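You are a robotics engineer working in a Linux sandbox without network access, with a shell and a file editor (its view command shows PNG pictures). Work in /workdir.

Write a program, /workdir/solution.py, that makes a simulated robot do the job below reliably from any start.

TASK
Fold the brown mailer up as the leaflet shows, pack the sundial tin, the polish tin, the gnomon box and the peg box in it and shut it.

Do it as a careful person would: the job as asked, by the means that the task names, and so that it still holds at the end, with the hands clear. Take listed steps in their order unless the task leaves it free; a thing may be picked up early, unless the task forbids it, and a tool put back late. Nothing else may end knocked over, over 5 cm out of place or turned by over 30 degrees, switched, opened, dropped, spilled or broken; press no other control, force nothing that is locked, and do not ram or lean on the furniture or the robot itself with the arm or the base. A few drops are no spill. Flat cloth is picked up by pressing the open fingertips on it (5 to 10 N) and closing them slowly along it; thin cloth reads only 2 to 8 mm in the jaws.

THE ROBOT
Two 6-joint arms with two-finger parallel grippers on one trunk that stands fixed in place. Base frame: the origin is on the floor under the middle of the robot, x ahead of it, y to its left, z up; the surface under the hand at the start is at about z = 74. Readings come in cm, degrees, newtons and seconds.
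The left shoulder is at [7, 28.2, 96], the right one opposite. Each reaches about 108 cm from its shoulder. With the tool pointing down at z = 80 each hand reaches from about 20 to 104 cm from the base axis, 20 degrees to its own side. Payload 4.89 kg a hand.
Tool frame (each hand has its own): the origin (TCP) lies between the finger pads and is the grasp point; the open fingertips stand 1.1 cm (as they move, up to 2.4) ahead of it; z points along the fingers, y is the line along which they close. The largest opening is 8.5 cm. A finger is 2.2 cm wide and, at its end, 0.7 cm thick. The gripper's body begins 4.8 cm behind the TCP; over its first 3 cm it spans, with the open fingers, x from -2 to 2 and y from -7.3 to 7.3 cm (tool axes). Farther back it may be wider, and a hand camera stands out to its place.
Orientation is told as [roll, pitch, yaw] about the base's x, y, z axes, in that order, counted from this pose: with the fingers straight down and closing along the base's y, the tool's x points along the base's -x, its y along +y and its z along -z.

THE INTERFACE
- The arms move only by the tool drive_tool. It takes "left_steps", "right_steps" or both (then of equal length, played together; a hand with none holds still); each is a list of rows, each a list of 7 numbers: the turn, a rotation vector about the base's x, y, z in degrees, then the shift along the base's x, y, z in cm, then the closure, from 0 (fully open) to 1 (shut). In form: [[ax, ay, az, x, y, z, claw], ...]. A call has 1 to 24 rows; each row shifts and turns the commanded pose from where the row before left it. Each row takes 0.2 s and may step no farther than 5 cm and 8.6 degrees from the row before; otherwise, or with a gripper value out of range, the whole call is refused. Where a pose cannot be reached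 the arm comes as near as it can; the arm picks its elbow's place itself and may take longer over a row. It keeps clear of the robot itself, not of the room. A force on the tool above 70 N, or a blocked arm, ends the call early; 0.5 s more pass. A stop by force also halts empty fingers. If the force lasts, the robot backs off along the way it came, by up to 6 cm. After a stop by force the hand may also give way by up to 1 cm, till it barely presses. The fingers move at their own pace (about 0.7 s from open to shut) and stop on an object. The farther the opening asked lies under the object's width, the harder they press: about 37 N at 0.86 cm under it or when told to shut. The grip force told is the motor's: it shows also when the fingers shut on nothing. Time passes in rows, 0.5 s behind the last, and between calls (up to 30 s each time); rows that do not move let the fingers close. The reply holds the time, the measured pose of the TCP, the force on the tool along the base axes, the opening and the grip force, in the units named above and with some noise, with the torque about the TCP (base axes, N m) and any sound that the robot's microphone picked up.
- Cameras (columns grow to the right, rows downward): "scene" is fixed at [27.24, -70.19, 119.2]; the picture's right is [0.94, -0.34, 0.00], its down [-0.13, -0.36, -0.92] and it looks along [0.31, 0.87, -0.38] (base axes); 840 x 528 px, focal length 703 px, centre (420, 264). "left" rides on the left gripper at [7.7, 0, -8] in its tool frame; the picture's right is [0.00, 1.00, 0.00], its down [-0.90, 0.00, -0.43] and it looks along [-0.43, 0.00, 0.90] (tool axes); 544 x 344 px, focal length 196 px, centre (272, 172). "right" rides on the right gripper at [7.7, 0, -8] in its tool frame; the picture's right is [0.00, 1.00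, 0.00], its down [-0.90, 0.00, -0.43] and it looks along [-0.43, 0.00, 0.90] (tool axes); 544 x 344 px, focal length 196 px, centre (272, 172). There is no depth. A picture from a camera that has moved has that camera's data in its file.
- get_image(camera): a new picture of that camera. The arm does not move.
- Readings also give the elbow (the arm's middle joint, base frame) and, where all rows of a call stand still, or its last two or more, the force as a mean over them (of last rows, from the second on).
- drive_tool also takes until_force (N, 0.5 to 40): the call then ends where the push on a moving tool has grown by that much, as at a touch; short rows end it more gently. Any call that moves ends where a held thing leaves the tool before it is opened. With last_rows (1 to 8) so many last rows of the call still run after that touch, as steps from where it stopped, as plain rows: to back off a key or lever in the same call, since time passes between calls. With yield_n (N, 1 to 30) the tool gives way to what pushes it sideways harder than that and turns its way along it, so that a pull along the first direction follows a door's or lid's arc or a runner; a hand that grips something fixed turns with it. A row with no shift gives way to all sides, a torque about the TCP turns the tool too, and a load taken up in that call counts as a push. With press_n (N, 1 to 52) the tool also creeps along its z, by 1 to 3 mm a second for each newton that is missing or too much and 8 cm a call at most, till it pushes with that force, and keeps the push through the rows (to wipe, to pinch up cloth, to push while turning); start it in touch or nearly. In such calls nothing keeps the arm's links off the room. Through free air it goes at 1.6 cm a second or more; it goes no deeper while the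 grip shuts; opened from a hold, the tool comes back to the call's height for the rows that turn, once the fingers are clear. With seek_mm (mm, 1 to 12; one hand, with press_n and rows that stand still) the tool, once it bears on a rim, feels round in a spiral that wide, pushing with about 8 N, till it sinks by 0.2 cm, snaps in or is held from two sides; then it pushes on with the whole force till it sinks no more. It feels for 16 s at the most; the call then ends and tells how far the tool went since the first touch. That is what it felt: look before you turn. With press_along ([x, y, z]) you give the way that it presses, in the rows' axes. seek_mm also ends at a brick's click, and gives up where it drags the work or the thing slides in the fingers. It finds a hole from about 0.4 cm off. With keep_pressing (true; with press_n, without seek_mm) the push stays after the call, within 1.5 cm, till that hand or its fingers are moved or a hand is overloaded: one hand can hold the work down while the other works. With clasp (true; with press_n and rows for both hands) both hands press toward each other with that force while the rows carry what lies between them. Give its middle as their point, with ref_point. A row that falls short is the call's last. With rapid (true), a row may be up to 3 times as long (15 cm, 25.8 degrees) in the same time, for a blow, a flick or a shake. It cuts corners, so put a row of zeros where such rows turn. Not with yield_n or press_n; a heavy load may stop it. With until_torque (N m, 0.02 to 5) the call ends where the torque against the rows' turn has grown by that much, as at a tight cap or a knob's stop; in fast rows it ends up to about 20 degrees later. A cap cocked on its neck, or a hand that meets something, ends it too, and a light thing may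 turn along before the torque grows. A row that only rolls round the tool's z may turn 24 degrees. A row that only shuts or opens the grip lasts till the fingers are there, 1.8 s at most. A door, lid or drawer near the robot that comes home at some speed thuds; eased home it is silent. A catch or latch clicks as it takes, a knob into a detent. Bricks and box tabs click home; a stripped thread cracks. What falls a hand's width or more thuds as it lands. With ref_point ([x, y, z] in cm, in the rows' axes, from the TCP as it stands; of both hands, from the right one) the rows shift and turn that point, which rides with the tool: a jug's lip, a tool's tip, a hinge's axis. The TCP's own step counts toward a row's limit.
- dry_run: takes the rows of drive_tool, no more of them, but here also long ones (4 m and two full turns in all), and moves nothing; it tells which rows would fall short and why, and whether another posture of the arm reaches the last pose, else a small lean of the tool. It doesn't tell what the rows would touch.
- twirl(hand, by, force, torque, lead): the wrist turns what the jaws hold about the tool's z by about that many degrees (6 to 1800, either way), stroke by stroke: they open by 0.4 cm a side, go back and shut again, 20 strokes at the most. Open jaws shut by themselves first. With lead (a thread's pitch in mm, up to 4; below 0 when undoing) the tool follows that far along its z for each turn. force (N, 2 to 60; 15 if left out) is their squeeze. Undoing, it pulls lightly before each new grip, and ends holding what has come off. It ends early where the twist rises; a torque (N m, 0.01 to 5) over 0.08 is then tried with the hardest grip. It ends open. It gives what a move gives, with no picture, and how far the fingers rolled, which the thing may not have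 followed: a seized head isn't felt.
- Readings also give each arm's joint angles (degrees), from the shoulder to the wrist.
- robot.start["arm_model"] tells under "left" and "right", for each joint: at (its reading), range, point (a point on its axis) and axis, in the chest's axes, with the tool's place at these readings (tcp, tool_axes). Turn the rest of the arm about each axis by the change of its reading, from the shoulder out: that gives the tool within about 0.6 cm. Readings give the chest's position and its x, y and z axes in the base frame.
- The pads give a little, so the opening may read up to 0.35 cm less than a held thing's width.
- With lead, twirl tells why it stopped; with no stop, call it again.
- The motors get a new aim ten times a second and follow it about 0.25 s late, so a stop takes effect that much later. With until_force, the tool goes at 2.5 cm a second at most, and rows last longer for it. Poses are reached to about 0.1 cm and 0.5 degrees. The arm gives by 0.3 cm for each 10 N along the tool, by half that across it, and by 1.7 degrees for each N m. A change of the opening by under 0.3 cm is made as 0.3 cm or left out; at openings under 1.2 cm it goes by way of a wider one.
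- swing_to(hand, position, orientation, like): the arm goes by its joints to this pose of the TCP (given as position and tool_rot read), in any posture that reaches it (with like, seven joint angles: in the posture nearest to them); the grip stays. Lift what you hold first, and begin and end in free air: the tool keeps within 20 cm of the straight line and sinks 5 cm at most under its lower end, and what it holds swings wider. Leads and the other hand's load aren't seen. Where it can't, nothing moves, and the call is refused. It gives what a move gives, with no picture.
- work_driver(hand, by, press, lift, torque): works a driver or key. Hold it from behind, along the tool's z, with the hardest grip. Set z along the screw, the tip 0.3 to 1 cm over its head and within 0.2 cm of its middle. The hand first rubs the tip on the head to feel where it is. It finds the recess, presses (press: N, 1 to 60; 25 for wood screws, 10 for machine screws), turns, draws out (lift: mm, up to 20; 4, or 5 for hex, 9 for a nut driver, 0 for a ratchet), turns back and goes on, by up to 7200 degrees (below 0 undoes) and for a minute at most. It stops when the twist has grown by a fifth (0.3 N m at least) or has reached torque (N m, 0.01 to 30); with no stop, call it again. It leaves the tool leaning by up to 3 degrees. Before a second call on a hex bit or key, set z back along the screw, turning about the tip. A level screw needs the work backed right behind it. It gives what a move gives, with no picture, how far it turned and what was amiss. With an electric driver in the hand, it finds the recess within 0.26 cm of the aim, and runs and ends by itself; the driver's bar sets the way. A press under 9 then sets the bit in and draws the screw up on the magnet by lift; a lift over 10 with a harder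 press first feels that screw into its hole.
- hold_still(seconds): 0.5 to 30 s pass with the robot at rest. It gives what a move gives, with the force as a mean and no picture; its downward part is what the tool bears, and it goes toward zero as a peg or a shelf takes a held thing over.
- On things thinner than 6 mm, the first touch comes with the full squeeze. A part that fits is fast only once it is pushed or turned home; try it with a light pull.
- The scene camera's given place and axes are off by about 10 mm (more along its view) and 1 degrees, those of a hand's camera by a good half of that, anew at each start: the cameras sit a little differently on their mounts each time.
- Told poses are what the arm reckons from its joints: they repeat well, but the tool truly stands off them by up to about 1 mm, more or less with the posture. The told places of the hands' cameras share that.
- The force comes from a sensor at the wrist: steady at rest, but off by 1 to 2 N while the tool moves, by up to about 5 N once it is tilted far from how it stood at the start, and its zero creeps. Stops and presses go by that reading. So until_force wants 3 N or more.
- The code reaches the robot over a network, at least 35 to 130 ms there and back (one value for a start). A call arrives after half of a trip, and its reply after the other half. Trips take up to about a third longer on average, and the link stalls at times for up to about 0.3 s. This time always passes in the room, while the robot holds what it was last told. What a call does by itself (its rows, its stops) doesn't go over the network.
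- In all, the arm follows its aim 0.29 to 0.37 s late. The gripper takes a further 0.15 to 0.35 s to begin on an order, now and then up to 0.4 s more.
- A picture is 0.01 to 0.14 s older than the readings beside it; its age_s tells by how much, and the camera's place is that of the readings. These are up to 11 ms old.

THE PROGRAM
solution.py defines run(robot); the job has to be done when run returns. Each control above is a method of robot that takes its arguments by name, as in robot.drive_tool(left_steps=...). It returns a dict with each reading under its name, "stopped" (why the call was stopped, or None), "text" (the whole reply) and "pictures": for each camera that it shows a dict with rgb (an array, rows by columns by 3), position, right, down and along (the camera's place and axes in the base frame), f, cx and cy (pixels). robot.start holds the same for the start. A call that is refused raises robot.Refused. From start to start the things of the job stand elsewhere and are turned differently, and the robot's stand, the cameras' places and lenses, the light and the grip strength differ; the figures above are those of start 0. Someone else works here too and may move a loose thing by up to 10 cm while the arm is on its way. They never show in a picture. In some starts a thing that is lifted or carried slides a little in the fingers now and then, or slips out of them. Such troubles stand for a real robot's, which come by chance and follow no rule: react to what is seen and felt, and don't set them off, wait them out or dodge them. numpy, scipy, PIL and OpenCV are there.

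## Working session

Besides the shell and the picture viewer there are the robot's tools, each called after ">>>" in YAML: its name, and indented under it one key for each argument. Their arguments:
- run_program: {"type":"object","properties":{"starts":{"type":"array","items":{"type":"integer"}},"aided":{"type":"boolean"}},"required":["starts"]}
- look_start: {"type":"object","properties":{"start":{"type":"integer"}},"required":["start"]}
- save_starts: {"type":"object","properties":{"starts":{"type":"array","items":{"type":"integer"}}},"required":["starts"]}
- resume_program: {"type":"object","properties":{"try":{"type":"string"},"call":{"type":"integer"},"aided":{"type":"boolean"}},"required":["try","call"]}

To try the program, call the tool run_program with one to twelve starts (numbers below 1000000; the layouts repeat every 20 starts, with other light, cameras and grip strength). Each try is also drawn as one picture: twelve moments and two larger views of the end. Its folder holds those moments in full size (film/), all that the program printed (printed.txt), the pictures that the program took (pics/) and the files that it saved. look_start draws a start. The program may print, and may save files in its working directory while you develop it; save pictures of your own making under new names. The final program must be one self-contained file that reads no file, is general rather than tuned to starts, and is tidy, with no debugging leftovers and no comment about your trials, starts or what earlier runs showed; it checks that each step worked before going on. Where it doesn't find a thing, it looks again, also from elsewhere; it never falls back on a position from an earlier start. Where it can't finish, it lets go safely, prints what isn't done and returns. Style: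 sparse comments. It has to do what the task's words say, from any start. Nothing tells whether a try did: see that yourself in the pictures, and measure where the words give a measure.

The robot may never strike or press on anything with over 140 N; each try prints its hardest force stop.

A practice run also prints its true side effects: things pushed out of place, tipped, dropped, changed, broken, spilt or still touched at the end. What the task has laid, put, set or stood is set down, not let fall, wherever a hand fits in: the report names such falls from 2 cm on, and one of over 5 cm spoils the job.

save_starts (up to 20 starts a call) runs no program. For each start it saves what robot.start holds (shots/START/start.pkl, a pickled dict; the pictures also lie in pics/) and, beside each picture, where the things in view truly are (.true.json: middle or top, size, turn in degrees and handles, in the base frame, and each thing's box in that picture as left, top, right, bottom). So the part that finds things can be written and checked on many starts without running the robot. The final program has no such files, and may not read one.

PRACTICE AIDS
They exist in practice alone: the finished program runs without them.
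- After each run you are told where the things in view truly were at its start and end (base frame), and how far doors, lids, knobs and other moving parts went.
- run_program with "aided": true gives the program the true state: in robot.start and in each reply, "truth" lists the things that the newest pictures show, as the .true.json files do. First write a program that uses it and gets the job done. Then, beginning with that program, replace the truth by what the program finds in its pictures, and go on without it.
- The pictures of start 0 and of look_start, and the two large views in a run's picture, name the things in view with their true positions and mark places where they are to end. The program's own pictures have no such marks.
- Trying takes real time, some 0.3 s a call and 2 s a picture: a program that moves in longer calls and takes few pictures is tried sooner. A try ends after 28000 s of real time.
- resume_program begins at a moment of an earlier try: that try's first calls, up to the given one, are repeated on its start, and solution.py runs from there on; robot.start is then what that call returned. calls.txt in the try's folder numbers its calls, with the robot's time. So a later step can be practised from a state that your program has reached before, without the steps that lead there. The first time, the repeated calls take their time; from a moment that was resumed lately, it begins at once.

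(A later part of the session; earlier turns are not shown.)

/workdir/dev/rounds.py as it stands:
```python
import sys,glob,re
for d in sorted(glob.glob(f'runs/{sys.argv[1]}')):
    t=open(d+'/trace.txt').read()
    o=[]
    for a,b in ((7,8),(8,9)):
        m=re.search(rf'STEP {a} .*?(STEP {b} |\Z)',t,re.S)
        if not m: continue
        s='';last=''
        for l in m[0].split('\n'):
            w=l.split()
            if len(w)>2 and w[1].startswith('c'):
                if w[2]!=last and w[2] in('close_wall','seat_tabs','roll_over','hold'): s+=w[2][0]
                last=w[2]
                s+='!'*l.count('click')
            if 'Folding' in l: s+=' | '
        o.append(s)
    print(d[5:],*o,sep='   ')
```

View /workdir/m.png

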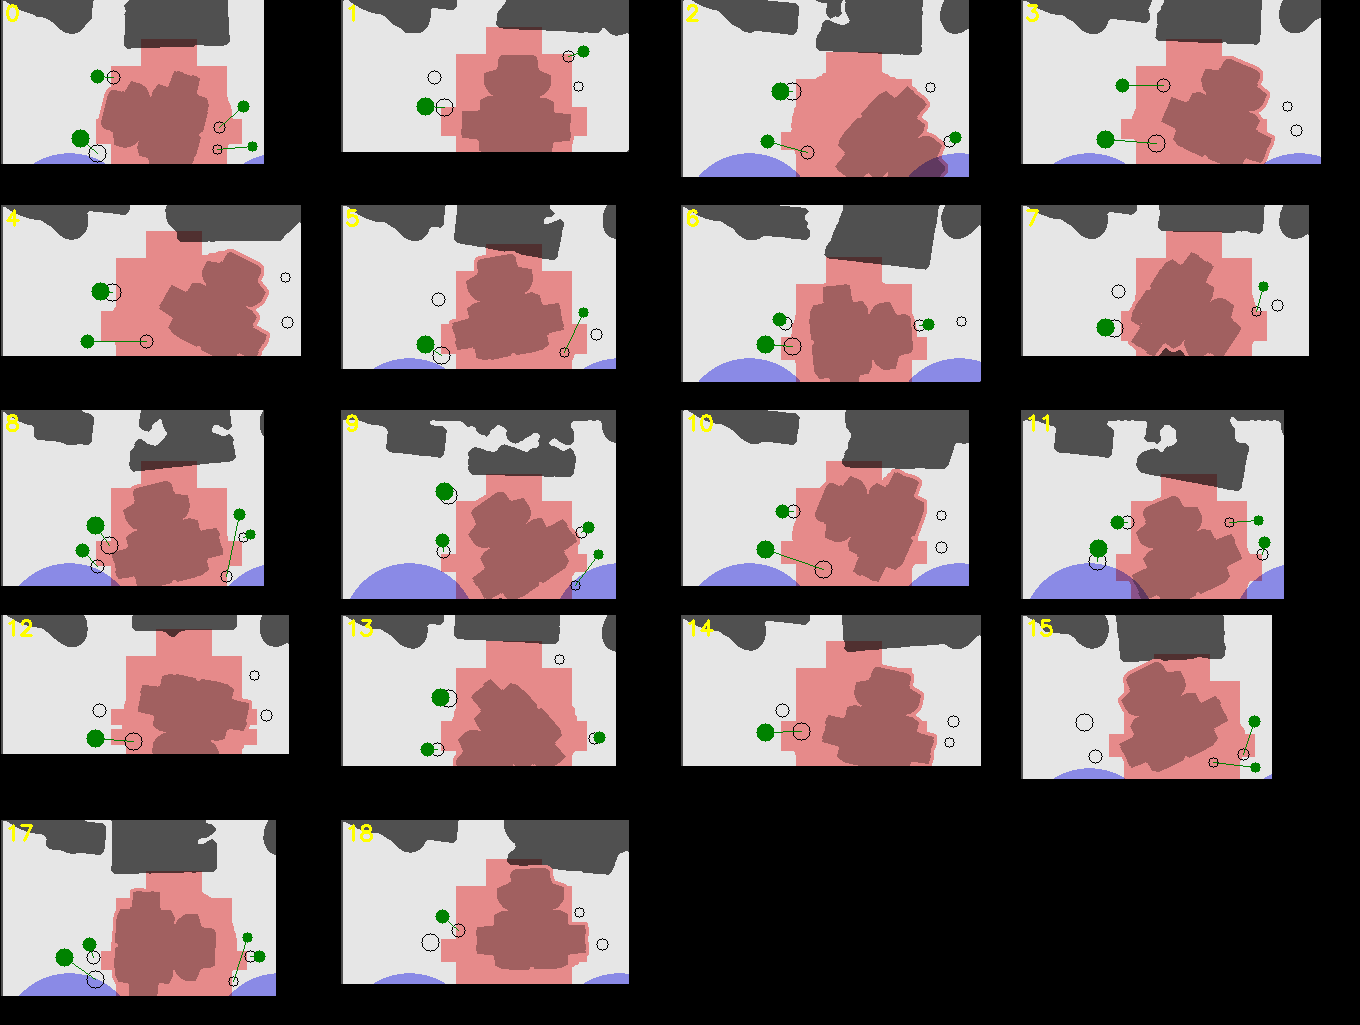

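>>> run_program:
  starts: [28,36,38,39,22,29,32,33,37,24]
  aided: true

```text
start 28: the program ran to its end; ended at 1251 s after 539 calls; force stops 0; side effects: none; picture: runs/049_start28/film.png
truly, at the start (base frame, cm): brown mailer middle [46.4, 2.8, 74.1], turned -77.0 degrees; sundial tin middle [37.6, -20.5, 74.9], turned -37.0 degrees; brown mailer inside top [46.8, 2.9, 74.3], turned -77.0 degrees; polish tin middle [53.1, -27.4, 74.9], turned -44.0 degrees; gnomon box middle [49.5, 26.4, 74.8], turned -35.0 degrees; peg box middle [41.4, 31.2, 74.8], turned -85.0 degrees; brown mailer left lid wing middle [61.1, 17.0, 74.1], turned to 0.0 degrees (shut 90.0, open 0.0); brown mailer left back ear middle [52.1, 16.1, 74.1], turned to 0.0 degrees (shut 90.0, open 0.0); brown mailer tuck flap middle [71.4, 8.8, 74.1], turned to -0.0 degrees (shut 90.0, open 0.0); brown mailer lid middle [63.3, 6.9, 74.1], turned to -0.0 degrees (shut 90.0, open 0.0); brown mailer left inner wall middle [42.1, 21.0, 74.1], turned to 0.0 degrees (shut 90.0, open 0.0); brown mailer left wall top middle [42.8, 17.9, 74.1], turned to 0.0 degrees (shut 90.0, open 0.0); brown mailer back wall middle [55.0, 4.9, 74.1], turned to -0.0 degrees (shut 90.0, open 0.0); brown mailer left outer wall middle [43.5, 14.8, 74.1], turned to -0.0 degrees (shut 90.0, open 0.0); brown mailer right back ear middle [57.5, -6.4, 74.1], turned to 0.0 degrees (shut 90.0, open 0.0); brown mailer right inner wall middle [50.7, -15.3, 74.1], turned to 0.0 degrees (shut 90.0, open 0.0)
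truly, at the end (base frame, cm): brown mailer left wall top middle [48.8, 11.7, 80.0], turned to 89.4 degrees (shut 90.0, open 0.0); brown mailer right wall top middle [50.0, -6.4, 80.0], turned to 90.3 degrees (shut 90.0, open 0.0); brown mailer left lid wing middle [48.9, 10.9, 77.6], turned to 88.9 degrees (shut 90.0, open 0.0); brown mailer right lid wing middle [50.0, -5.6, 77.6], turned to 88.9 degrees (shut 90.0, open 0.0); brown mailer left outer wall middle [48.8, 12.0, 77.1], turned to 89.5 degrees (shut 90.0, open 0.0); brown mailer right outer wall middle [50.0, -6.7, 77.1], turned to 89.5 degrees (shut 90.0, open 0.0); brown mailer left inner wall middle [48.8, 11.3, 77.1], turned to 89.9 degrees (shut 90.0, open 0.0); brown mailer right inner wall middle [50.0, -6.0, 77.1], turned to 88.9 degrees (shut 90.0, open 0.0); brown mailer lid middle [49.5, 2.7, 79.7], turned to 91.2 degrees (shut 90.0, open 0.0); brown mailer front wall middle [43.5, 2.3, 77.0], turned to 89.3 degrees (shut 90.0, open 0.0); brown mailer tuck flap middle [43.8, 2.3, 76.9], turned to 88.4 degrees (shut 90.0, open 0.0)
truly, parts that move: brown mailer left lid wing turns from 90 (shut) to 0 (open) degrees: 0 at the start, -1.6 to 157.1 on the way, 88.9 at the end; brown mailer left back ear turns from 90 (shut) to 0 (open) degrees: 0 at the start, 0 to 143.1 on the way, 89.5 at the end; brown mailer tuck flap turns from 90 (shut) to 0 (open) degrees: -0 at the start, -39.4 to 116.8 on the way, 88.4 at the end; brown mailer lid turns from 90 (shut) to 0 (open) degrees: -0 at the start, -5.9 to 91.2 on the way, 91.2 at the end; brown mailer left inner wall turns from 90 (shut) to 0 (open) degrees: 0 at the start, 0 to 110.2 on the way, 89.9 at the end; brown mailer left wall top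 turns from 90 (shut) to 0 (open) degrees: 0 at the start, 0 to 99.6 on the way, 89.4 at the end; brown mailer back wall turns from 90 (shut) to 0 (open) degrees: -0 at the start, -0 to 124.9 on the way, 89.3 at the end; brown mailer left outer wall turns from 90 (shut) to 0 (open) degrees: -0 at the start, -0 to 90.4 on the way, 89.5 at the end

start 36: the program ran to its end; ended at 1170 s after 508 calls; force stops 0; side effects: none; picture: runs/049_start36/film.png
truly, at the start (base frame, cm): brown mailer middle [56.8, -8.8, 74.1], turned -70.0 degrees; sundial tin middle [70.5, -31.8, 74.9], turned 161.0 degrees; brown mailer inside top [57.1, -8.6, 74.3], turned -70.0 degrees; polish tin middle [49.6, -38.1, 74.9], turned 171.0 degrees; gnomon box middle [59.2, 31.1, 74.8], turned -93.0 degrees; peg box middle [67.7, 18.5, 74.8], turned 96.0 degrees; brown mailer left inner wall middle [50.4, 8.8, 74.1], turned to 0.0 degrees (shut 90.0, open 0.0); brown mailer left wall top middle [51.5, 5.8, 74.1], turned to 0.0 degrees (shut 90.0, open 0.0); brown mailer right inner wall middle [63.1, -26.3, 74.1], turned to 0.0 degrees (shut 90.0, open 0.0); brown mailer right wall top middle [62.1, -23.3, 74.1], turned to 0.0 degrees (shut 90.0, open 0.0); brown mailer left back ear middle [61.0, 5.1, 74.1], turned to 0.0 degrees (shut 90.0, open 0.0); brown mailer left outer wall middle [52.6, 2.8, 74.1], turned to -0.0 degrees (shut 90.0, open 0.0); brown mailer right outer wall middle [61.0, -20.3, 74.1], turned to -0.0 degrees (shut 90.0, open 0.0); brown mailer right back ear middle [68.9, -16.7, 74.1], turned to 0.0 degrees (shut 90.0, open 0.0); brown mailer right front ear middle [52.6, -22.6, 74.1], turned to -0.0 degrees (shut 90.0, open 0.0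); brown mailer left lid wing middle [69.8, 7.0, 74.1], turned to 0.0 degrees (shut 90.0, open 0.0)
truly, at the end (base frame, cm): brown mailer right wall top middle [59.7, -8.4, 79.9], turned to 91.8 degrees (shut 90.0, open 0.0); brown mailer left wall top middle [58.3, 9.5, 80.0], turned to 89.7 degrees (shut 90.0, open 0.0); brown mailer right lid wing middle [59.6, -7.7, 77.6], turned to 88.9 degrees (shut 90.0, open 0.0); brown mailer left lid wing middle [58.3, 8.8, 77.6], turned to 88.9 degrees (shut 90.0, open 0.0); brown mailer right outer wall middle [59.7, -8.8, 77.1], turned to 89.5 degrees (shut 90.0, open 0.0); brown mailer left outer wall middle [58.3, 9.9, 77.1], turned to 89.5 degrees (shut 90.0, open 0.0); brown mailer right inner wall middle [59.7, -8.1, 77.1], turned to 87.5 degrees (shut 90.0, open 0.0); brown mailer left inner wall middle [58.3, 9.2, 77.1], turned to 89.6 degrees (shut 90.0, open 0.0); brown mailer lid middle [59.0, 0.6, 79.7], turned to 91.1 degrees (shut 90.0, open 0.0); brown mailer front wall middle [53.1, 0.1, 77.0], turned to 89.2 degrees (shut 90.0, open 0.0)
truly, parts that move: brown mailer left inner wall turns from 90 (shut) to 0 (open) degrees: 0 at the start, 0 to 109.9 on the way, 89.6 at the end; brown mailer left wall top turns from 90 (shut) to 0 (open) degrees: 0 at the start, 0 to 99.6 on the way, 89.7 at the end; brown mailer right inner wall turns from 90 (shut) to 0 (open) degrees: 0 at the start, 0 to 99.6 on the way, 87.5 at the end; brown mailer right wall top turns from 90 (shut) to 0 (open) degrees: 0 at the start, 0 to 99.3 on the way, 91.8 at the end; brown mailer left back ear turns from 90 (shut) to 0 (open) degrees: 0 at the start, 0 to 143.8 on the way, 89.5 at the end; brown mailer left outer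 wall turns from 90 (shut) to 0 (open) degrees: -0 at the start, -0 to 90.4 on the way, 89.5 at the end; brown mailer right outer wall turns from 90 (shut) to 0 (open) degrees: -0 at the start, -0 to 90.4 on the way, 89.5 at the end; brown mailer right back ear turns from 90 (shut) to 0 (open) degrees: 0 at the start, 0 to 144.3 on the way, 89.5 at the end

start 38: the program ran to its end; ended at 1157 s after 514 calls; force stops 0; side effects: none; picture: runs/049_start38/film.png
truly, at the start (base frame, cm): brown mailer middle [55.9, -6.7, 74.1], turned -89.0 degrees; sundial tin middle [54.3, -35.0, 74.9], turned -158.0 degrees; brown mailer inside top [56.3, -6.7, 74.3], turned -89.0 degrees; polish tin middle [67.1, -25.7, 74.9], turned 157.0 degrees; gnomon box middle [55.2, 33.9, 74.8], turned 89.0 degrees; peg box middle [59.8, 22.7, 74.8], turned -44.0 degrees; brown mailer right back ear middle [64.7, -18.2, 74.1], turned to 0.0 degrees (shut 90.0, open 0.0); brown mailer right inner wall middle [56.2, -25.4, 74.1], turned to 0.0 degrees (shut 90.0, open 0.0); brown mailer right lid wing middle [73.6, -16.8, 74.1], turned to 0.0 degrees (shut 90.0, open 0.0); brown mailer right wall top middle [56.1, -22.2, 74.1], turned to 0.0 degrees (shut 90.0, open 0.0); brown mailer left inner wall middle [55.7, 12.0, 74.1], turned to 0.0 degrees (shut 90.0, open 0.0); brown mailer left wall top middle [55.7, 8.8, 74.1], turned to 0.0 degrees (shut 90.0, open 0.0); leaflet middle [93.2, -18.4, 87.3], turned -96.0 degrees; brown mailer right outer wall middle [56.1, -18.9, 74.1], turned to -0.0 degrees (shut 90.0, open 0.0); brown mailer left outer wall middle [55.7, 5.6, 74.1], turned to -0.0 degrees (shut 90.0, open 0.0); brown mailer left front ear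 middle [47.1, 4.8, 74.1], turned to -0.0 degrees (shut 90.0, open 0.0)
truly, at the end (base frame, cm): brown mailer right wall top middle [55.0, -8.6, 79.9], turned to 92.6 degrees (shut 90.0, open 0.0); brown mailer left wall top middle [53.8, 9.4, 79.9], turned to 92.9 degrees (shut 90.0, open 0.0); brown mailer right lid wing middle [55.0, -7.8, 77.6], turned to 88.9 degrees (shut 90.0, open 0.0); brown mailer left lid wing middle [53.9, 8.7, 77.6], turned to 88.9 degrees (shut 90.0, open 0.0); brown mailer right outer wall middle [55.1, -8.9, 77.1], turned to 89.5 degrees (shut 90.0, open 0.0); brown mailer left outer wall middle [53.8, 9.8, 77.1], turned to 89.5 degrees (shut 90.0, open 0.0); brown mailer right inner wall middle [55.0, -8.2, 77.1], turned to 86.7 degrees (shut 90.0, open 0.0); brown mailer left inner wall middle [53.9, 9.1, 77.1], turned to 86.4 degrees (shut 90.0, open 0.0); brown mailer lid middle [54.5, 0.4, 79.7], turned to 91.0 degrees (shut 90.0, open 0.0); brown mailer front wall middle [48.5, 0.1, 77.0], turned to 89.1 degrees (shut 90.0, open 0.0); brown mailer back wall middle [60.3, 0.8, 77.1], turned to 91.3 degrees (shut 90.0, open 0.0)
truly, parts that move: brown mailer right back ear turns from 90 (shut) to 0 (open) degrees: 0 at the start, 0 to 143.2 on the way, 89.5 at the end; brown mailer right inner wall turns from 90 (shut) to 0 (open) degrees: 0 at the start, 0 to 98.9 on the way, 86.7 at the end; brown mailer right lid wing turns from 90 (shut) to 0 (open) degrees: 0 at the start, -1.4 to 152.7 on the way, 88.9 at the end; brown mailer right wall top turns from 90 (shut) to 0 (open) degrees: 0 at the start, 0 to 99.6 on the way, 92.6 at the end; brown mailer left inner wall turns from 90 (shut) to 0 (open) degrees: 0 at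 the start, 0 to 100.2 on the way, 86.4 at the end; brown mailer left wall top turns from 90 (shut) to 0 (open) degrees: 0 at the start, 0 to 98.6 on the way, 92.9 at the end; brown mailer right outer wall turns from 90 (shut) to 0 (open) degrees: -0 at the start, -0 to 90.4 on the way, 89.5 at the end; brown mailer left outer wall turns from 90 (shut) to 0 (open) degrees: -0 at the start, -0 to 90.4 on the way, 89.5 at the end

start 39: the program ran to its end; ended at 1136 s after 500 calls; force stops 0; side effects: none; picture: runs/049_start39/film.png
truly, at the start (base frame, cm): brown mailer middle [47.2, -4.1, 74.1], turned -100.0 degrees; sundial tin middle [57.0, -28.4, 74.9], turned -152.0 degrees; brown mailer inside top [47.6, -4.1, 74.3], turned -100.0 degrees; polish tin middle [38.3, -32.5, 74.9], turned 137.0 degrees; gnomon box middle [67.1, 38.2, 74.8], turned -84.0 degrees; peg box middle [71.0, 14.2, 74.8], turned -117.0 degrees; brown mailer right lid wing middle [62.7, -17.4, 74.1], turned to 0.0 degrees (shut 90.0, open 0.0); brown mailer right back ear middle [53.7, -17.0, 74.1], turned to 0.0 degrees (shut 90.0, open 0.0); brown mailer left inner wall middle [50.6, 14.3, 74.1], turned to 0.0 degrees (shut 90.0, open 0.0); brown mailer right inner wall middle [43.9, -22.4, 74.1], turned to 0.0 degrees (shut 90.0, open 0.0); brown mailer left wall top middle [50.0, 11.2, 74.1], turned to 0.0 degrees (shut 90.0, open 0.0); brown mailer left outer wall middle [49.4, 8.0, 74.1], turned to -0.0 degrees (shut 90.0, open 0.0); brown mailer right wall top middle [44.5, -19.3, 74.1], turned to 0.0 degrees (shut 90.0, open 0.0); brown mailer left front ear middle [40.8, 8.9, 74.1], turned to -0.0 degrees (shut 90.0, open 0.0); brown mailer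 left back ear middle [57.8, 5.8, 74.1], turned to 0.0 degrees (shut 90.0, open 0.0); brown mailer right outer wall middle [45.1, -16.1, 74.1], turned to -0.0 degrees (shut 90.0, open 0.0)
truly, at the end (base frame, cm): brown mailer left wall top middle [48.1, 9.5, 80.0], turned to 89.0 degrees (shut 90.0, open 0.0); brown mailer right wall top middle [48.9, -8.6, 79.9], turned to 90.9 degrees (shut 90.0, open 0.0); brown mailer right lid wing middle [48.8, -7.8, 77.6], turned to 88.9 degrees (shut 90.0, open 0.0); brown mailer left lid wing middle [48.1, 8.7, 77.6], turned to 88.9 degrees (shut 90.0, open 0.0); brown mailer left outer wall middle [48.1, 9.8, 77.1], turned to 89.5 degrees (shut 90.0, open 0.0); brown mailer right outer wall middle [48.9, -8.9, 77.1], turned to 89.5 degrees (shut 90.0, open 0.0); brown mailer left inner wall middle [48.1, 9.1, 77.1], turned to 90.3 degrees (shut 90.0, open 0.0); brown mailer right inner wall middle [48.8, -8.2, 77.1], turned to 88.4 degrees (shut 90.0, open 0.0); brown mailer lid middle [48.5, 0.4, 79.7], turned to 91.1 degrees (shut 90.0, open 0.0); brown mailer front wall middle [42.5, 0.2, 77.0], turned to 89.2 degrees (shut 90.0, open 0.0); brown mailer back wall middle [54.3, 0.7, 77.1], turned to 91.2 degrees (shut 90.0, open 0.0)
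truly, parts that move: brown mailer right lid wing turns from 90 (shut) to 0 (open) degrees: 0 at the start, -1.4 to 155 on the way, 88.9 at the end; brown mailer right back ear turns from 90 (shut) to 0 (open) degrees: 0 at the start, 0 to 144 on the way, 89.5 at the end; brown mailer left inner wall turns from 90 (shut) to 0 (open) degrees: 0 at the start, 0 to 110.1 on the way, 90.3 at the end; brown mailer right inner wall turns from 90 (shut) to 0 (open) degrees: 0 at the start, 0 to 109.8 on the way, 88.4 at the end; brown mailer left wall top turns from 90 (shut) to 0 (open) degrees: 0 at the start, 0 to 98.8 on the way, 89 at the end; brown mailer left outer wall turns from 90 (shut) to 0 (open) degrees: -0 at the start, -0 to 90.4 on the way, 89.5 at the end; brown mailer right wall top turns from 90 (shut) to 0 (open) degrees: 0 at the start, 0 to 99.4 on the way, 90.9 at the end; brown mailer left front ear turns from 90 (shut) to 0 (open) degrees: -0 at the start, -0 to 141.4 on the way, 89.5 at the end

start 22: the program ran to its end; ended at 1263 s after 574 calls; force stops 0; side effects: none; picture: runs/049_start22/film.png
truly, at the start (base frame, cm): brown mailer middle [49.6, -10.6, 74.1], turned 138.0 degrees; sundial tin middle [47.3, -37.7, 74.9], turned -23.0 degrees; brown mailer inside top [49.4, -10.9, 74.3], turned 138.0 degrees; polish tin middle [68.7, -30.2, 74.9], turned 42.0 degrees; gnomon box middle [67.2, 25.1, 74.8], turned 120.0 degrees; peg box middle [43.2, 19.0, 74.8], turned 115.0 degrees; brown mailer right front ear middle [46.7, 3.6, 74.1], turned to -0.0 degrees (shut 90.0, open 0.0); brown mailer front wall middle [55.5, -4.1, 74.1], turned to 0.0 degrees (shut 90.0, open 0.0); brown mailer left lid wing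 middle [45.7, -30.6, 74.1], turned to 0.0 degrees (shut 90.0, open 0.0); brown mailer left back ear middle [52.5, -24.8, 74.1], turned to 0.0 degrees (shut 90.0, open 0.0); brown mailer left inner wall middle [63.6, -23.0, 74.1], turned to 0.0 degrees (shut 90.0, open 0.0); brown mailer right outer wall middle [40.5, -2.5, 74.1], turned to -0.0 degrees (shut 90.0, open 0.0); brown mailer right wall top middle [38.1, -0.3, 74.1], turned to 0.0 degrees (shut 90.0, open 0.0); brown mailer left wall top middle [61.2, -20.9, 74.1], turned to 0.0 degrees (shut 90.0, open 0.0); brown mailer right inner wall middle [35.7, 1.8, 74.1], turned to 0.0 degrees (shut 90.0, open 0.0); brown mailer left outer wall middle [58.8, -18.8, 74.1], turned to -0.0 degrees (shut 90.0, open 0.0)
truly, at the end (base frame, cm): brown mailer right wall top middle [50.3, -8.8, 79.9], turned to 91.1 degrees (shut 90.0, open 0.0); brown mailer left wall top middle [48.9, 9.2, 80.0], turned to 88.9 degrees (shut 90.0, open 0.0); brown mailer right lid wing middle [50.2, -8.0, 77.6], turned to 88.9 degrees (shut 90.0, open 0.0); brown mailer left lid wing middle [48.9, 8.4, 77.6], turned to 88.9 degrees (shut 90.0, open 0.0); brown mailer right outer wall middle [50.3, -9.1, 77.1], turned to 89.5 degrees (shut 90.0, open 0.0); brown mailer left outer wall middle [48.8, 9.6, 77.1], turned to 89.5 degrees (shut 90.0, open 0.0); brown mailer right inner wall middle [50.2, -8.4, 77.1], turned to 88.2 degrees (shut 90.0, open 0.0); brown mailer left inner wall middle [48.9, 8.8, 77.1], turned to 90.4 degrees (shut 90.0, open 0.0); brown mailer lid middle [49.6, 0.2, 79.7], turned to 91.0 degrees (shut 90.0, open 0.0); brown mailer front wall middle [43.6, -0.2, 77.0], turned to 89.1 degrees (shut 90.0,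 open 0.0); brown mailer tuck flap middle [43.9, -0.2, 76.9], turned to 88.5 degrees (shut 90.0, open 0.0); brown mailer back wall middle [55.4, 0.7, 77.1], turned to 91.3 degrees (shut 90.0, open 0.0)
truly, parts that move: brown mailer right front ear turns from 90 (shut) to 0 (open) degrees: -0 at the start, -0 to 135.9 on the way, 89.5 at the end; brown mailer front wall turns from 90 (shut) to 0 (open) degrees: 0 at the start, 0 to 119.8 on the way, 89.1 at the end; brown mailer left lid wing turns from 90 (shut) to 0 (open) degrees: 0 at the start, -3.8 to 158 on the way, 88.9 at the end; brown mailer left back ear turns from 90 (shut) to 0 (open) degrees: 0 at the start, 0 to 143.1 on the way, 89.5 at the end; brown mailer left inner wall turns from 90 (shut) to 0 (open) degrees: 0 at the start, 0 to 109.4 on the way, 90.4 at the end; brown mailer right outer wall turns from 90 (shut) to 0 (open) degrees: -0 at the start, -0 to 90.4 on the way, 89.5 at the end; brown mailer right wall top turns from 90 (shut) to 0 (open) degrees: 0 at the start, 0 to 99.5 on the way, 91.1 at the end; brown mailer left wall top turns from 90 (shut) to 0 (open) degrees: 0 at the start, 0 to 99.7 on the way, 88.9 at the end

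start 29: the program ran to its end; ended at 1305 s after 579 calls; force stops 0; side effects: none; picture: runs/049_start29/film.png
truly, at the start (base frame, cm): brown mailer middle [43.9, -4.1, 74.1], turned -57.0 degrees; sundial tin middle [54.9, -26.5, 74.9], turned 105.0 degrees; brown mailer inside top [44.2, -3.9, 74.3], turned -57.0 degrees; polish tin middle [33.9, -24.0, 74.9], turned -24.0 degrees; gnomon box middle [69.6, 26.7, 74.8], turned -68.0 degrees; peg box middle [47.1, 28.6, 74.8], turned -80.0 degrees; brown mailer left lid wing middle [52.8, 14.1, 74.1], turned to 0.0 degrees (shut 90.0, open 0.0); brown mailer tuck flap middle [65.3, 10.0, 74.1], turned to -0.0 degrees (shut 90.0, open 0.0); brown mailer right inner wall middle [54.1, -19.7, 74.1], turned to 0.0 degrees (shut 90.0, open 0.0); brown mailer right wall top middle [52.4, -17.1, 74.1], turned to 0.0 degrees (shut 90.0, open 0.0); brown mailer right outer wall middle [50.6, -14.4, 74.1], turned to -0.0 degrees (shut 90.0, open 0.0); brown mailer right front ear middle [43.0, -18.6, 74.1], turned to -0.0 degrees (shut 90.0, open 0.0); brown mailer lid middle [58.4, 5.4, 74.1], turned to -0.0 degrees (shut 90.0, open 0.0); brown mailer left back ear middle [44.7, 10.3, 74.1], turned to 0.0 degrees (shut 90.0, open 0.0); brown mailer right back ear middle [57.5, -9.1, 74.1], turned to 0.0 degrees (shut 90.0, open 0.0); brown mailer back wall middle [51.2, 0.7, 74.1], turned to -0.0 degrees (shut 90.0, open 0.0)
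truly, at the end (base frame, cm): brown mailer right wall top middle [44.1, -8.2, 79.9], turned to 91.6 degrees (shut 90.0, open 0.0); brown mailer left wall top middle [43.5, 9.8, 79.9], turned to 92.2 degrees (shut 90.0, open 0.0); brown mailer right lid wing middle [44.1, -7.4, 77.6], turned to 88.9 degrees (shut 90.0, open 0.0); brown mailer left lid wing middle [43.6, 9.0, 77.6], turned to 89.0 degrees (shut 90.0, open 0.0); brown mailer right outer wall middle [44.1, -8.6, 77.1], turned to 89.5 degrees (shut 90.0, open 0.0); brown mailer left outer wall middle [43.5, 10.1, 77.1], turned to 89.5 degrees (shut 90.0, open 0.0); brown mailer right inner wall middle [44.1, -7.8, 77.1], turned to 87.7 degrees (shut 90.0, open 0.0); brown mailer left inner wall middle [43.6, 9.4, 77.1], turned to 87.1 degrees (shut 90.0, open 0.0); brown mailer lid middle [43.9, 0.8, 79.7], turned to 91.3 degrees (shut 90.0, open 0.0); brown mailer front wall middle [37.9, 0.6, 77.0], turned to 89.4 degrees (shut 90.0, open 0.0)
truly, parts that move: brown mailer left lid wing turns from 90 (shut) to 0 (open) degrees: 0 at the start, -2 to 158.2 on the way, 89 at the end; brown mailer tuck flap turns from 90 (shut) to 0 (open) degrees: -0 at the start, -40.1 to 116.2 on the way, 88.3 at the end; brown mailer right inner wall turns from 90 (shut) to 0 (open) degrees: 0 at the start, 0 to 110.5 on the way, 87.7 at the end; brown mailer right wall top turns from 90 (shut) to 0 (open) degrees: 0 at the start, 0 to 99.5 on the way, 91.6 at the end; brown mailer right outer wall turns from 90 (shut) to 0 (open) degrees: -0 at the start, -0 to 90.4 on the way, 89.5 at the end; brown mailer right front ear turns from 90 (shut) to 0 (open) degrees: -0 at the start, -0 to 137.2 on the way, 89.5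 at the end; brown mailer lid turns from 90 (shut) to 0 (open) degrees: -0 at the start, -5.9 to 91.3 on the way, 91.3 at the end; brown mailer left back ear turns from 90 (shut) to 0 (open) degrees: 0 at the start, 0 to 142.3 on the way, 89.5 at the end

start 32: the program ran to its end; ended at 1295 s after 553 calls; force stops 0; side effects: none; picture: runs/049_start32/film.png
truly, at the start (base frame, cm): brown mailer middle [66.8, -7.6, 74.1], turned 80.0 degrees; sundial tin middle [63.9, -36.4, 74.9], turned -78.0 degrees; brown mailer inside top [66.4, -7.6, 74.3], turned 80.0 degrees; polish tin middle [79.8, -31.7, 74.9], turned 149.0 degrees; gnomon box middle [53.3, 16.5, 74.8], turned 95.0 degrees; peg box middle [65.8, 30.3, 74.8], turned 179.0 degrees; brown mailer right lid wing middle [51.3, 5.6, 74.1], turned to 0.0 degrees (shut 90.0, open 0.0); brown mailer right back ear middle [60.3, 5.3, 74.1], turned to 0.0 degrees (shut 90.0, open 0.0); brown mailer right inner wall middle [70.1, 10.7, 74.1], turned to 0.0 degrees (shut 90.0, open 0.0); brown mailer right wall top middle [69.5, 7.6, 74.1], turned to 0.0 degrees (shut 90.0, open 0.0); brown mailer right outer wall middle [69.0, 4.4, 74.1], turned to -0.0 degrees (shut 90.0, open 0.0); brown mailer lid middle [49.6, -4.6, 74.1], turned to -0.0 degrees (shut 90.0, open 0.0); brown mailer back wall middle [58.1, -6.1, 74.1], turned to -0.0 degrees (shut 90.0, open 0.0); brown mailer left inner wall middle [63.5, -26.0, 74.1], turned to 0.0 degrees (shut 90.0, open 0.0); brown mailer tuck flap middle [41.5, -3.1, 74.1], turned to -0.0 degrees (shut 90.0, open 0.0); brown mailer left wall top middle [64.1, -22.9, 74.1], turned to 0.0 degrees (shut 90.0, open 0.0)
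truly, at the end (base frame, cm): brown mailer left wall top middle [63.8, 5.6, 80.0], turned to 90.4 degrees (shut 90.0, open 0.0); brown mailer right wall top middle [64.6, -12.5, 79.9], turned to 92.8 degrees (shut 90.0, open 0.0); brown mailer left lid wing middle [63.8, 4.8, 77.6], turned to 88.9 degrees (shut 90.0, open 0.0); brown mailer right lid wing middle [64.6, -11.7, 77.6], turned to 88.9 degrees (shut 90.0, open 0.0); brown mailer left outer wall middle [63.8, 5.9, 77.1], turned to 89.5 degrees (shut 90.0, open 0.0); brown mailer right outer wall middle [64.6, -12.8, 77.1], turned to 89.5 degrees (shut 90.0, open 0.0); brown mailer left inner wall middle [63.8, 5.2, 77.1], turned to 88.9 degrees (shut 90.0, open 0.0); brown mailer right inner wall middle [64.6, -12.1, 77.1], turned to 86.5 degrees (shut 90.0, open 0.0); brown mailer lid middle [64.2, -3.5, 79.7], turned to 91.1 degrees (shut 90.0, open 0.0); brown mailer front wall middle [58.3, -3.7, 77.0], turned to 89.2 degrees (shut 90.0, open 0.0)
truly, parts that move: brown mailer right lid wing turns from 90 (shut) to 0 (open) degrees: 0 at the start, -1.5 to 154.5 on the way, 88.9 at the end; brown mailer right back ear turns from 90 (shut) to 0 (open) degrees: 0 at the start, 0 to 143.4 on the way, 89.5 at the end; brown mailer right inner wall turns from 90 (shut) to 0 (open) degrees: 0 at the start, 0 to 99 on the way, 86.5 at the end; brown mailer right wall top turns from 90 (shut) to 0 (open) degrees: 0 at the start, 0 to 99.7 on the way, 92.8 at the end; brown mailer right outer wall turns from 90 (shut) to 0 (open) degrees: -0 at the start, -0 to 90.4 on the way, 89.5 at the end; brown mailer lid turns from 90 (shut) to 0 (open) degrees: -0 at the start, -6.1 to 91.1 on the way, 91.1 at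 the end; brown mailer back wall turns from 90 (shut) to 0 (open) degrees: -0 at the start, -0 to 124.9 on the way, 89.4 at the end; brown mailer left inner wall turns from 90 (shut) to 0 (open) degrees: 0 at the start, 0 to 98.7 on the way, 88.9 at the end

start 33: the program ran to its end; ended at 1340 s after 580 calls; force stops 0; side effects: none; picture: runs/049_start33/film.png
truly, at the start (base frame, cm): brown mailer middle [59.0, -1.6, 74.1], turned 44.0 degrees; sundial tin middle [54.8, -31.8, 74.9], turned 163.0 degrees; brown mailer inside top [58.7, -1.3, 74.3], turned 44.0 degrees; polish tin middle [86.0, -17.8, 74.9], turned 125.0 degrees; gnomon box middle [70.5, 26.4, 74.8], turned 74.0 degrees; peg box middle [50.1, 30.9, 74.8], turned -12.0 degrees; brown mailer right lid wing middle [54.1, 18.2, 74.1], turned to 0.0 degrees (shut 90.0, open 0.0); brown mailer left front ear middle [56.7, -15.9, 74.1], turned to -0.0 degrees (shut 90.0, open 0.0); brown mailer tuck flap middle [41.0, 16.9, 74.1], turned to -0.0 degrees (shut 90.0, open 0.0); brown mailer right back ear middle [61.2, 12.7, 74.1], turned to 0.0 degrees (shut 90.0, open 0.0); brown mailer lid middle [46.8, 10.9, 74.1], turned to -0.0 degrees (shut 90.0, open 0.0); brown mailer front wall middle [65.1, -7.9, 74.1], turned to 0.0 degrees (shut 90.0, open 0.0); brown mailer left outer wall middle [50.2, -10.1, 74.1], turned to -0.0 degrees (shut 90.0, open 0.0); brown mailer left wall top middle [47.9, -12.4, 74.1], turned to 0.0 degrees (shut 90.0, open 0.0); brown mailer left inner wall middle [45.6, -14.6, 74.1], turned to 0.0 degrees (shut 90.0, open 0.0); brown mailer back wall middle [52.8, 4.8, 74.1], turned to -0.0 degrees (shut 90.0, open 0.0)
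truly, at the end (base frame, cm): brown mailer right wall top middle [59.6, -8.4, 80.0], turned to 89.7 degrees (shut 90.0, open 0.0); brown mailer left wall top middle [58.9, 9.7, 79.9], turned to 90.6 degrees (shut 90.0, open 0.0); brown mailer right lid wing middle [59.6, -7.6, 77.6], turned to 88.9 degrees (shut 90.0, open 0.0); brown mailer left lid wing middle [58.9, 8.9, 77.6], turned to 88.9 degrees (shut 90.0, open 0.0); brown mailer right outer wall middle [59.6, -8.7, 77.1], turned to 89.5 degrees (shut 90.0, open 0.0); brown mailer left outer wall middle [58.9, 10.0, 77.1], turned to 89.5 degrees (shut 90.0, open 0.0); brown mailer right inner wall middle [59.6, -8.0, 77.1], turned to 89.6 degrees (shut 90.0, open 0.0); brown mailer left inner wall middle [58.9, 9.3, 77.1], turned to 88.7 degrees (shut 90.0, open 0.0); brown mailer lid middle [59.3, 0.6, 79.7], turned to 91.1 degrees (shut 90.0, open 0.0); brown mailer front wall middle [53.3, 0.4, 77.0], turned to 89.2 degrees (shut 90.0, open 0.0); brown mailer tuck flap middle [53.6, 0.4, 76.9], turned to 88.5 degrees (shut 90.0, open 0.0)
truly, parts that move: brown mailer right lid wing turns from 90 (shut) to 0 (open) degrees: 0 at the start, -1.5 to 153.5 on the way, 88.9 at the end; brown mailer left front ear turns from 90 (shut) to 0 (open) degrees: -0 at the start, -0 to 139.1 on the way, 89.5 at the end; brown mailer tuck flap turns from 90 (shut) to 0 (open) degrees: -0 at the start, -39.8 to 116.4 on the way, 88.5 at the end; brown mailer right back ear turns from 90 (shut) to 0 (open) degrees: 0 at the start, 0 to 142.7 on the way, 89.5 at the end; brown mailer lid turns from 90 (shut) to 0 (open) degrees: -0 at the start, -6.3 to 91.1 on the way, 91.1 at the end; brown mailer front wall turns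 from 90 (shut) to 0 (open) degrees: 0 at the start, 0 to 120.9 on the way, 89.2 at the end; brown mailer left outer wall turns from 90 (shut) to 0 (open) degrees: -0 at the start, -0 to 90.4 on the way, 89.5 at the end; brown mailer left wall top turns from 90 (shut) to 0 (open) degrees: 0 at the start, 0 to 99.6 on the way, 90.6 at the end

start 37: the program ran to its end; ended at 1247 s after 569 calls; force stops 0; side effects: none; picture: runs/049_start37/film.png
truly, at the start (base frame, cm): brown mailer middle [53.3, 12.0, 74.1], turned 178.0 degrees; sundial tin middle [49.2, -30.3, 74.9], turned -132.0 degrees; brown mailer inside top [53.3, 11.6, 74.3], turned 178.0 degrees; polish tin middle [39.3, -23.3, 74.9], turned 60.0 degrees; gnomon box middle [40.3, 31.9, 74.8], turned 59.0 degrees; peg box middle [48.8, 32.6, 74.8], turned 106.0 degrees; brown mailer tuck flap middle [52.5, -13.7, 74.1], turned to -0.0 degrees (shut 90.0, open 0.0); brown mailer left lid wing middle [63.1, -5.9, 74.1], turned to 0.0 degrees (shut 90.0, open 0.0); brown mailer lid middle [52.8, -5.5, 74.1], turned to -0.0 degrees (shut 90.0, open 0.0); brown mailer left front ear middle [65.2, 20.3, 74.1], turned to -0.0 degrees (shut 90.0, open 0.0); brown mailer front wall middle [53.6, 20.7, 74.1], turned to 0.0 degrees (shut 90.0, open 0.0); brown mailer left back ear middle [64.6, 3.0, 74.1], turned to 0.0 degrees (shut 90.0, open 0.0); brown mailer right lid wing middle [42.4, -5.3, 74.1], turned to 0.0 degrees (shut 90.0, open 0.0); brown mailer back wall middle [53.0, 3.2, 74.1], turned to -0.0 degrees (shut 90.0, open 0.0); brown mailer right front ear middle [42.0, 21.0, 74.1], turned to -0.0 degrees (shut 90.0, open 0.0); leaflet middle [91.8, 4.1, 87.3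], turned -89.0 degrees
truly, at the end (base frame, cm): brown mailer right wall top middle [50.5, -8.5, 80.0], turned to 90.3 degrees (shut 90.0, open 0.0); brown mailer left wall top middle [49.0, 9.4, 80.0], turned to 88.6 degrees (shut 90.0, open 0.0); brown mailer right lid wing middle [50.5, -7.8, 77.6], turned to 88.9 degrees (shut 90.0, open 0.0); brown mailer left lid wing middle [49.1, 8.7, 77.6], turned to 88.9 degrees (shut 90.0, open 0.0); brown mailer right outer wall middle [50.5, -8.9, 77.1], turned to 89.5 degrees (shut 90.0, open 0.0); brown mailer left outer wall middle [49.0, 9.8, 77.1], turned to 89.5 degrees (shut 90.0, open 0.0); brown mailer right inner wall middle [50.5, -8.2, 77.1], turned to 89.0 degrees (shut 90.0, open 0.0); brown mailer left inner wall middle [49.0, 9.1, 77.1], turned to 90.6 degrees (shut 90.0, open 0.0); brown mailer lid middle [49.8, 0.5, 79.7], turned to 91.3 degrees (shut 90.0, open 0.0); brown mailer front wall middle [43.8, -0.1, 77.0], turned to 89.4 degrees (shut 90.0, open 0.0)
truly, parts that move: brown mailer tuck flap turns from 90 (shut) to 0 (open) degrees: -0 at the start, -40.1 to 114.9 on the way, 88.2 at the end; brown mailer left lid wing turns from 90 (shut) to 0 (open) degrees: 0 at the start, -2.4 to 158.8 on the way, 88.9 at the end; brown mailer lid turns from 90 (shut) to 0 (open) degrees: -0 at the start, -5.9 to 91.3 on the way, 91.3 at the end; brown mailer left front ear turns from 90 (shut) to 0 (open) degrees: -0 at the start, -0 to 139.1 on the way, 89.5 at the end; brown mailer front wall turns from 90 (shut) to 0 (open) degrees: 0 at the start, 0 to 119.8 on the way, 89.4 at the end; brown mailer left back ear turns from 90 (shut) to 0 (open) degrees: 0 at the start, 0 to 143.3 on the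 way, 89.5 at the end; brown mailer right lid wing turns from 90 (shut) to 0 (open) degrees: 0 at the start, -1.5 to 155.3 on the way, 88.9 at the end; brown mailer back wall turns from 90 (shut) to 0 (open) degrees: -0 at the start, -0 to 124.4 on the way, 91.2 at the end

start 24: the program ran to its end; ended at 1252 s after 547 calls; force stops 0; side effects: none; picture: runs/049_start24/film.png
truly, at the start (base frame, cm): brown mailer middle [56.8, -15.2, 74.1], turned -118.0 degrees; sundial tin middle [57.0, -45.0, 74.9], turned -146.0 degrees; brown mailer inside top [57.2, -15.4, 74.3], turned -118.0 degrees; polish tin middle [75.1, -44.2, 74.9], turned 167.0 degrees; gnomon box middle [69.1, 25.1, 74.8], turned 166.0 degrees; peg box middle [49.3, 11.4, 74.8], turned -51.0 degrees; brown mailer right back ear middle [59.0, -29.5, 74.1], turned to 0.0 degrees (shut 90.0, open 0.0); brown mailer right wall top middle [49.6, -28.9, 74.1], turned to 0.0 degrees (shut 90.0, open 0.0); brown mailer right inner wall middle [48.1, -31.7, 74.1], turned to 0.0 degrees (shut 90.0, open 0.0); brown mailer right outer wall middle [51.1, -26.0, 74.1], turned to -0.0 degrees (shut 90.0, open 0.0); brown mailer right lid wing middle [67.5, -32.6, 74.1], turned to 0.0 degrees (shut 90.0, open 0.0); brown mailer back wall middle [64.6, -19.4, 74.1], turned to -0.0 degrees (shut 90.0, open 0.0); brown mailer left front ear middle [54.6, -0.9, 74.1], turned to -0.0 degrees (shut 90.0, open 0.0); brown mailer lid middle [72.2, -23.4, 74.1], turned to -0.0 degrees (shut 90.0, open 0.0); brown mailer right front ear middle [43.7, -21.4, 74.1], turned to -0.0 degrees (shut 90.0, open 0.0); brown mailer left inner wall middle [65.6, 1.3, 74.1], turned to 0.0 degrees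 (shut 90.0, open 0.0)
truly, at the end (base frame, cm): brown mailer right wall top middle [59.3, -8.7, 80.0], turned to 89.8 degrees (shut 90.0, open 0.0); brown mailer left wall top middle [58.7, 9.4, 79.9], turned to 91.6 degrees (shut 90.0, open 0.0); brown mailer right lid wing middle [59.3, -7.9, 77.6], turned to 88.9 degrees (shut 90.0, open 0.0); brown mailer left lid wing middle [58.8, 8.6, 77.6], turned to 88.9 degrees (shut 90.0, open 0.0); brown mailer right outer wall middle [59.3, -9.0, 77.1], turned to 89.5 degrees (shut 90.0, open 0.0); brown mailer left outer wall middle [58.7, 9.7, 77.1], turned to 89.5 degrees (shut 90.0, open 0.0); brown mailer right inner wall middle [59.3, -8.3, 77.1], turned to 89.5 degrees (shut 90.0, open 0.0); brown mailer left inner wall middle [58.8, 9.0, 77.1], turned to 87.7 degrees (shut 90.0, open 0.0); brown mailer lid middle [59.1, 0.4, 79.7], turned to 91.2 degrees (shut 90.0, open 0.0); brown mailer front wall middle [53.1, 0.2, 77.0], turned to 89.3 degrees (shut 90.0, open 0.0); brown mailer tuck flap middle [53.4, 0.2, 76.9], turned to 88.4 degrees (shut 90.0, open 0.0)
truly, parts that move: brown mailer right back ear turns from 90 (shut) to 0 (open) degrees: 0 at the start, 0 to 142.1 on the way, 89.5 at the end; brown mailer right wall top turns from 90 (shut) to 0 (open) degrees: 0 at the start, 0 to 99.9 on the way, 89.8 at the end; brown mailer right inner wall turns from 90 (shut) to 0 (open) degrees: 0 at the start, 0 to 110.4 on the way, 89.5 at the end; brown mailer right outer wall turns from 90 (shut) to 0 (open) degrees: -0 at the start, -0 to 90.4 on the way, 89.5 at the end; brown mailer right lid wing turns from 90 (shut) to 0 (open) degrees: 0 at the start, -1.5 to 155.3 on the way, 88.9 at the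 end; brown mailer back wall turns from 90 (shut) to 0 (open) degrees: -0 at the start, -0 to 124.8 on the way, 89.6 at the end; brown mailer left front ear turns from 90 (shut) to 0 (open) degrees: -0 at the start, -0 to 140 on the way, 89.5 at the end; brown mailer lid turns from 90 (shut) to 0 (open) degrees: -0 at the start, -5.7 to 91.2 on the way, 91.2 at the end
```

```bash
cd /workdir && ./G | grep -v "look\|STEP\| set \|tray \|click" | cut -c1-200; python3 dev/rounds.py '049*'
```

```text
== 049_start22
15 z74.02 edge 33.2 right -46.0 depth 82.8
1262 END (sun, ([4.65, 2.55, 1.18])) (pol, ([5.2 , -2.21, 1.18])) (gno, ([-5.63, 0.52, 1.08])) (peg, ([-0.31, -0.79, 1.08]))
== 049_start24
15 z74.00 edge 42.8 right -50.8 depth 89.2
807 Packing the sundial tin: the fingers missed the sundial tin.
818 tray
1251 END (sun, ([4.93, 2.66, 1.2])) (pol, ([5.29, -2.06, 1.2])) (gno, ([-5.54, 0.66, 1.1])) (peg, ([-0.27, -0.7 , 1.1]))
== 049_start28
15 z74.03 edge 33.2 right -36.0 depth 80.0
1251 END (sun, ([5. , 2.65, 1.17])) (pol, ([5.3 , -2.18, 1.17])) (gno, ([-5.55, 0.61, 1.07])) (peg, ([-0.23, -0.83, 1.07]))
== 049_start29
14 z74.09 edge 28.0 right -40.8 depth 77.6
212 Folding the back: the tuck flap did not come up.
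1304 END (sun, ([4.84, 2.71, 1.11])) (pol, ([5.38, -2.11, 1.11])) (gno, ([-5.43, 0.65, 1.01])) (peg, ([-0.27, -0.62, 1.01]))
== 049_start32
15 z73.99 edge 48.0 right -46.0 depth 94.4
219 Folding the back: the tuck flap did not come up.
1295 END (sun, ([4.85, 2.6 , 1.21])) (pol, ([5.37, -2.12, 1.21])) (gno, ([-5.43, 0.6 , 1.11])) (peg, ([-0.09, -0.91, 1.11]))
== 049_start33
15 z74.08 edge 43.2 right -40.8 depth 92.8
1339 END (sun, ([4.97, 2.56, 1.12])) (pol, ([5.5 , -2.16, 1.12])) (gno, ([-5.51, 0.63, 1.02])) (peg, ([-0.35, -0.76, 1.02]))
== 049_start36
15 z73.94 edge 42.8 right -46.0 depth 93.2
1170 END (sun, ([4.91, 2.62, 1.26])) (pol, ([5.35, -2.22, 1.26])) (gno, ([-5.58, 0.5 , 1.16])) (peg, ([-0.26, -0.8 , 1.16]))
== 049_start37
15 z74.12 edge 33.2 right -40.8 depth 82.8
1247 END (sun, ([4.91, 2.4 , 1.08])) (pol, ([5.3 , -2.35, 1.08])) (gno, ([-5.38, 0.67, 0.98])) (peg, ([-0.19, -0.88, 0.98]))
== 049_start38
14 z74.07 edge 38.0 right -45.6 depth 85.6
1157 END (sun, ([4.82, 2.64, 1.13])) (pol, ([5.29, -2.2 , 1.13])) (gno, ([-5.53, 0.84, 1.03])) (peg, ([-0.41, -0.61, 1.03]))
== 049_start39
15 z73.92 edge 32.8 right -40.8 depth 78.0
1136 END (sun, ([4.7 , 2.65, 1.28])) (pol, ([5.31, -2.07, 1.28])) (gno, ([-5.6 , 0.36, 1.18])) (peg, ([-0.13, -0.66, 1.18]))
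049_start22   rcs!!h   hrcs!!h
049_start24   rcscs!!h   hrc!!sh
049_start28   rcscscs!!h   hrcs!!h
049_start29   rcscscs!!h   hrcs!!h
049_start32   rc!!sh   hrc!!sh
049_start33   rcscscsh!!   hrc!!sh
049_start36   rc!!sh   hrcscs!!h
049_start37   rcs!!h   hrcs!!h
049_start38   rc!!sh   hrc!!sh
049_start39   rcscs!!h   hrcs!!h
```

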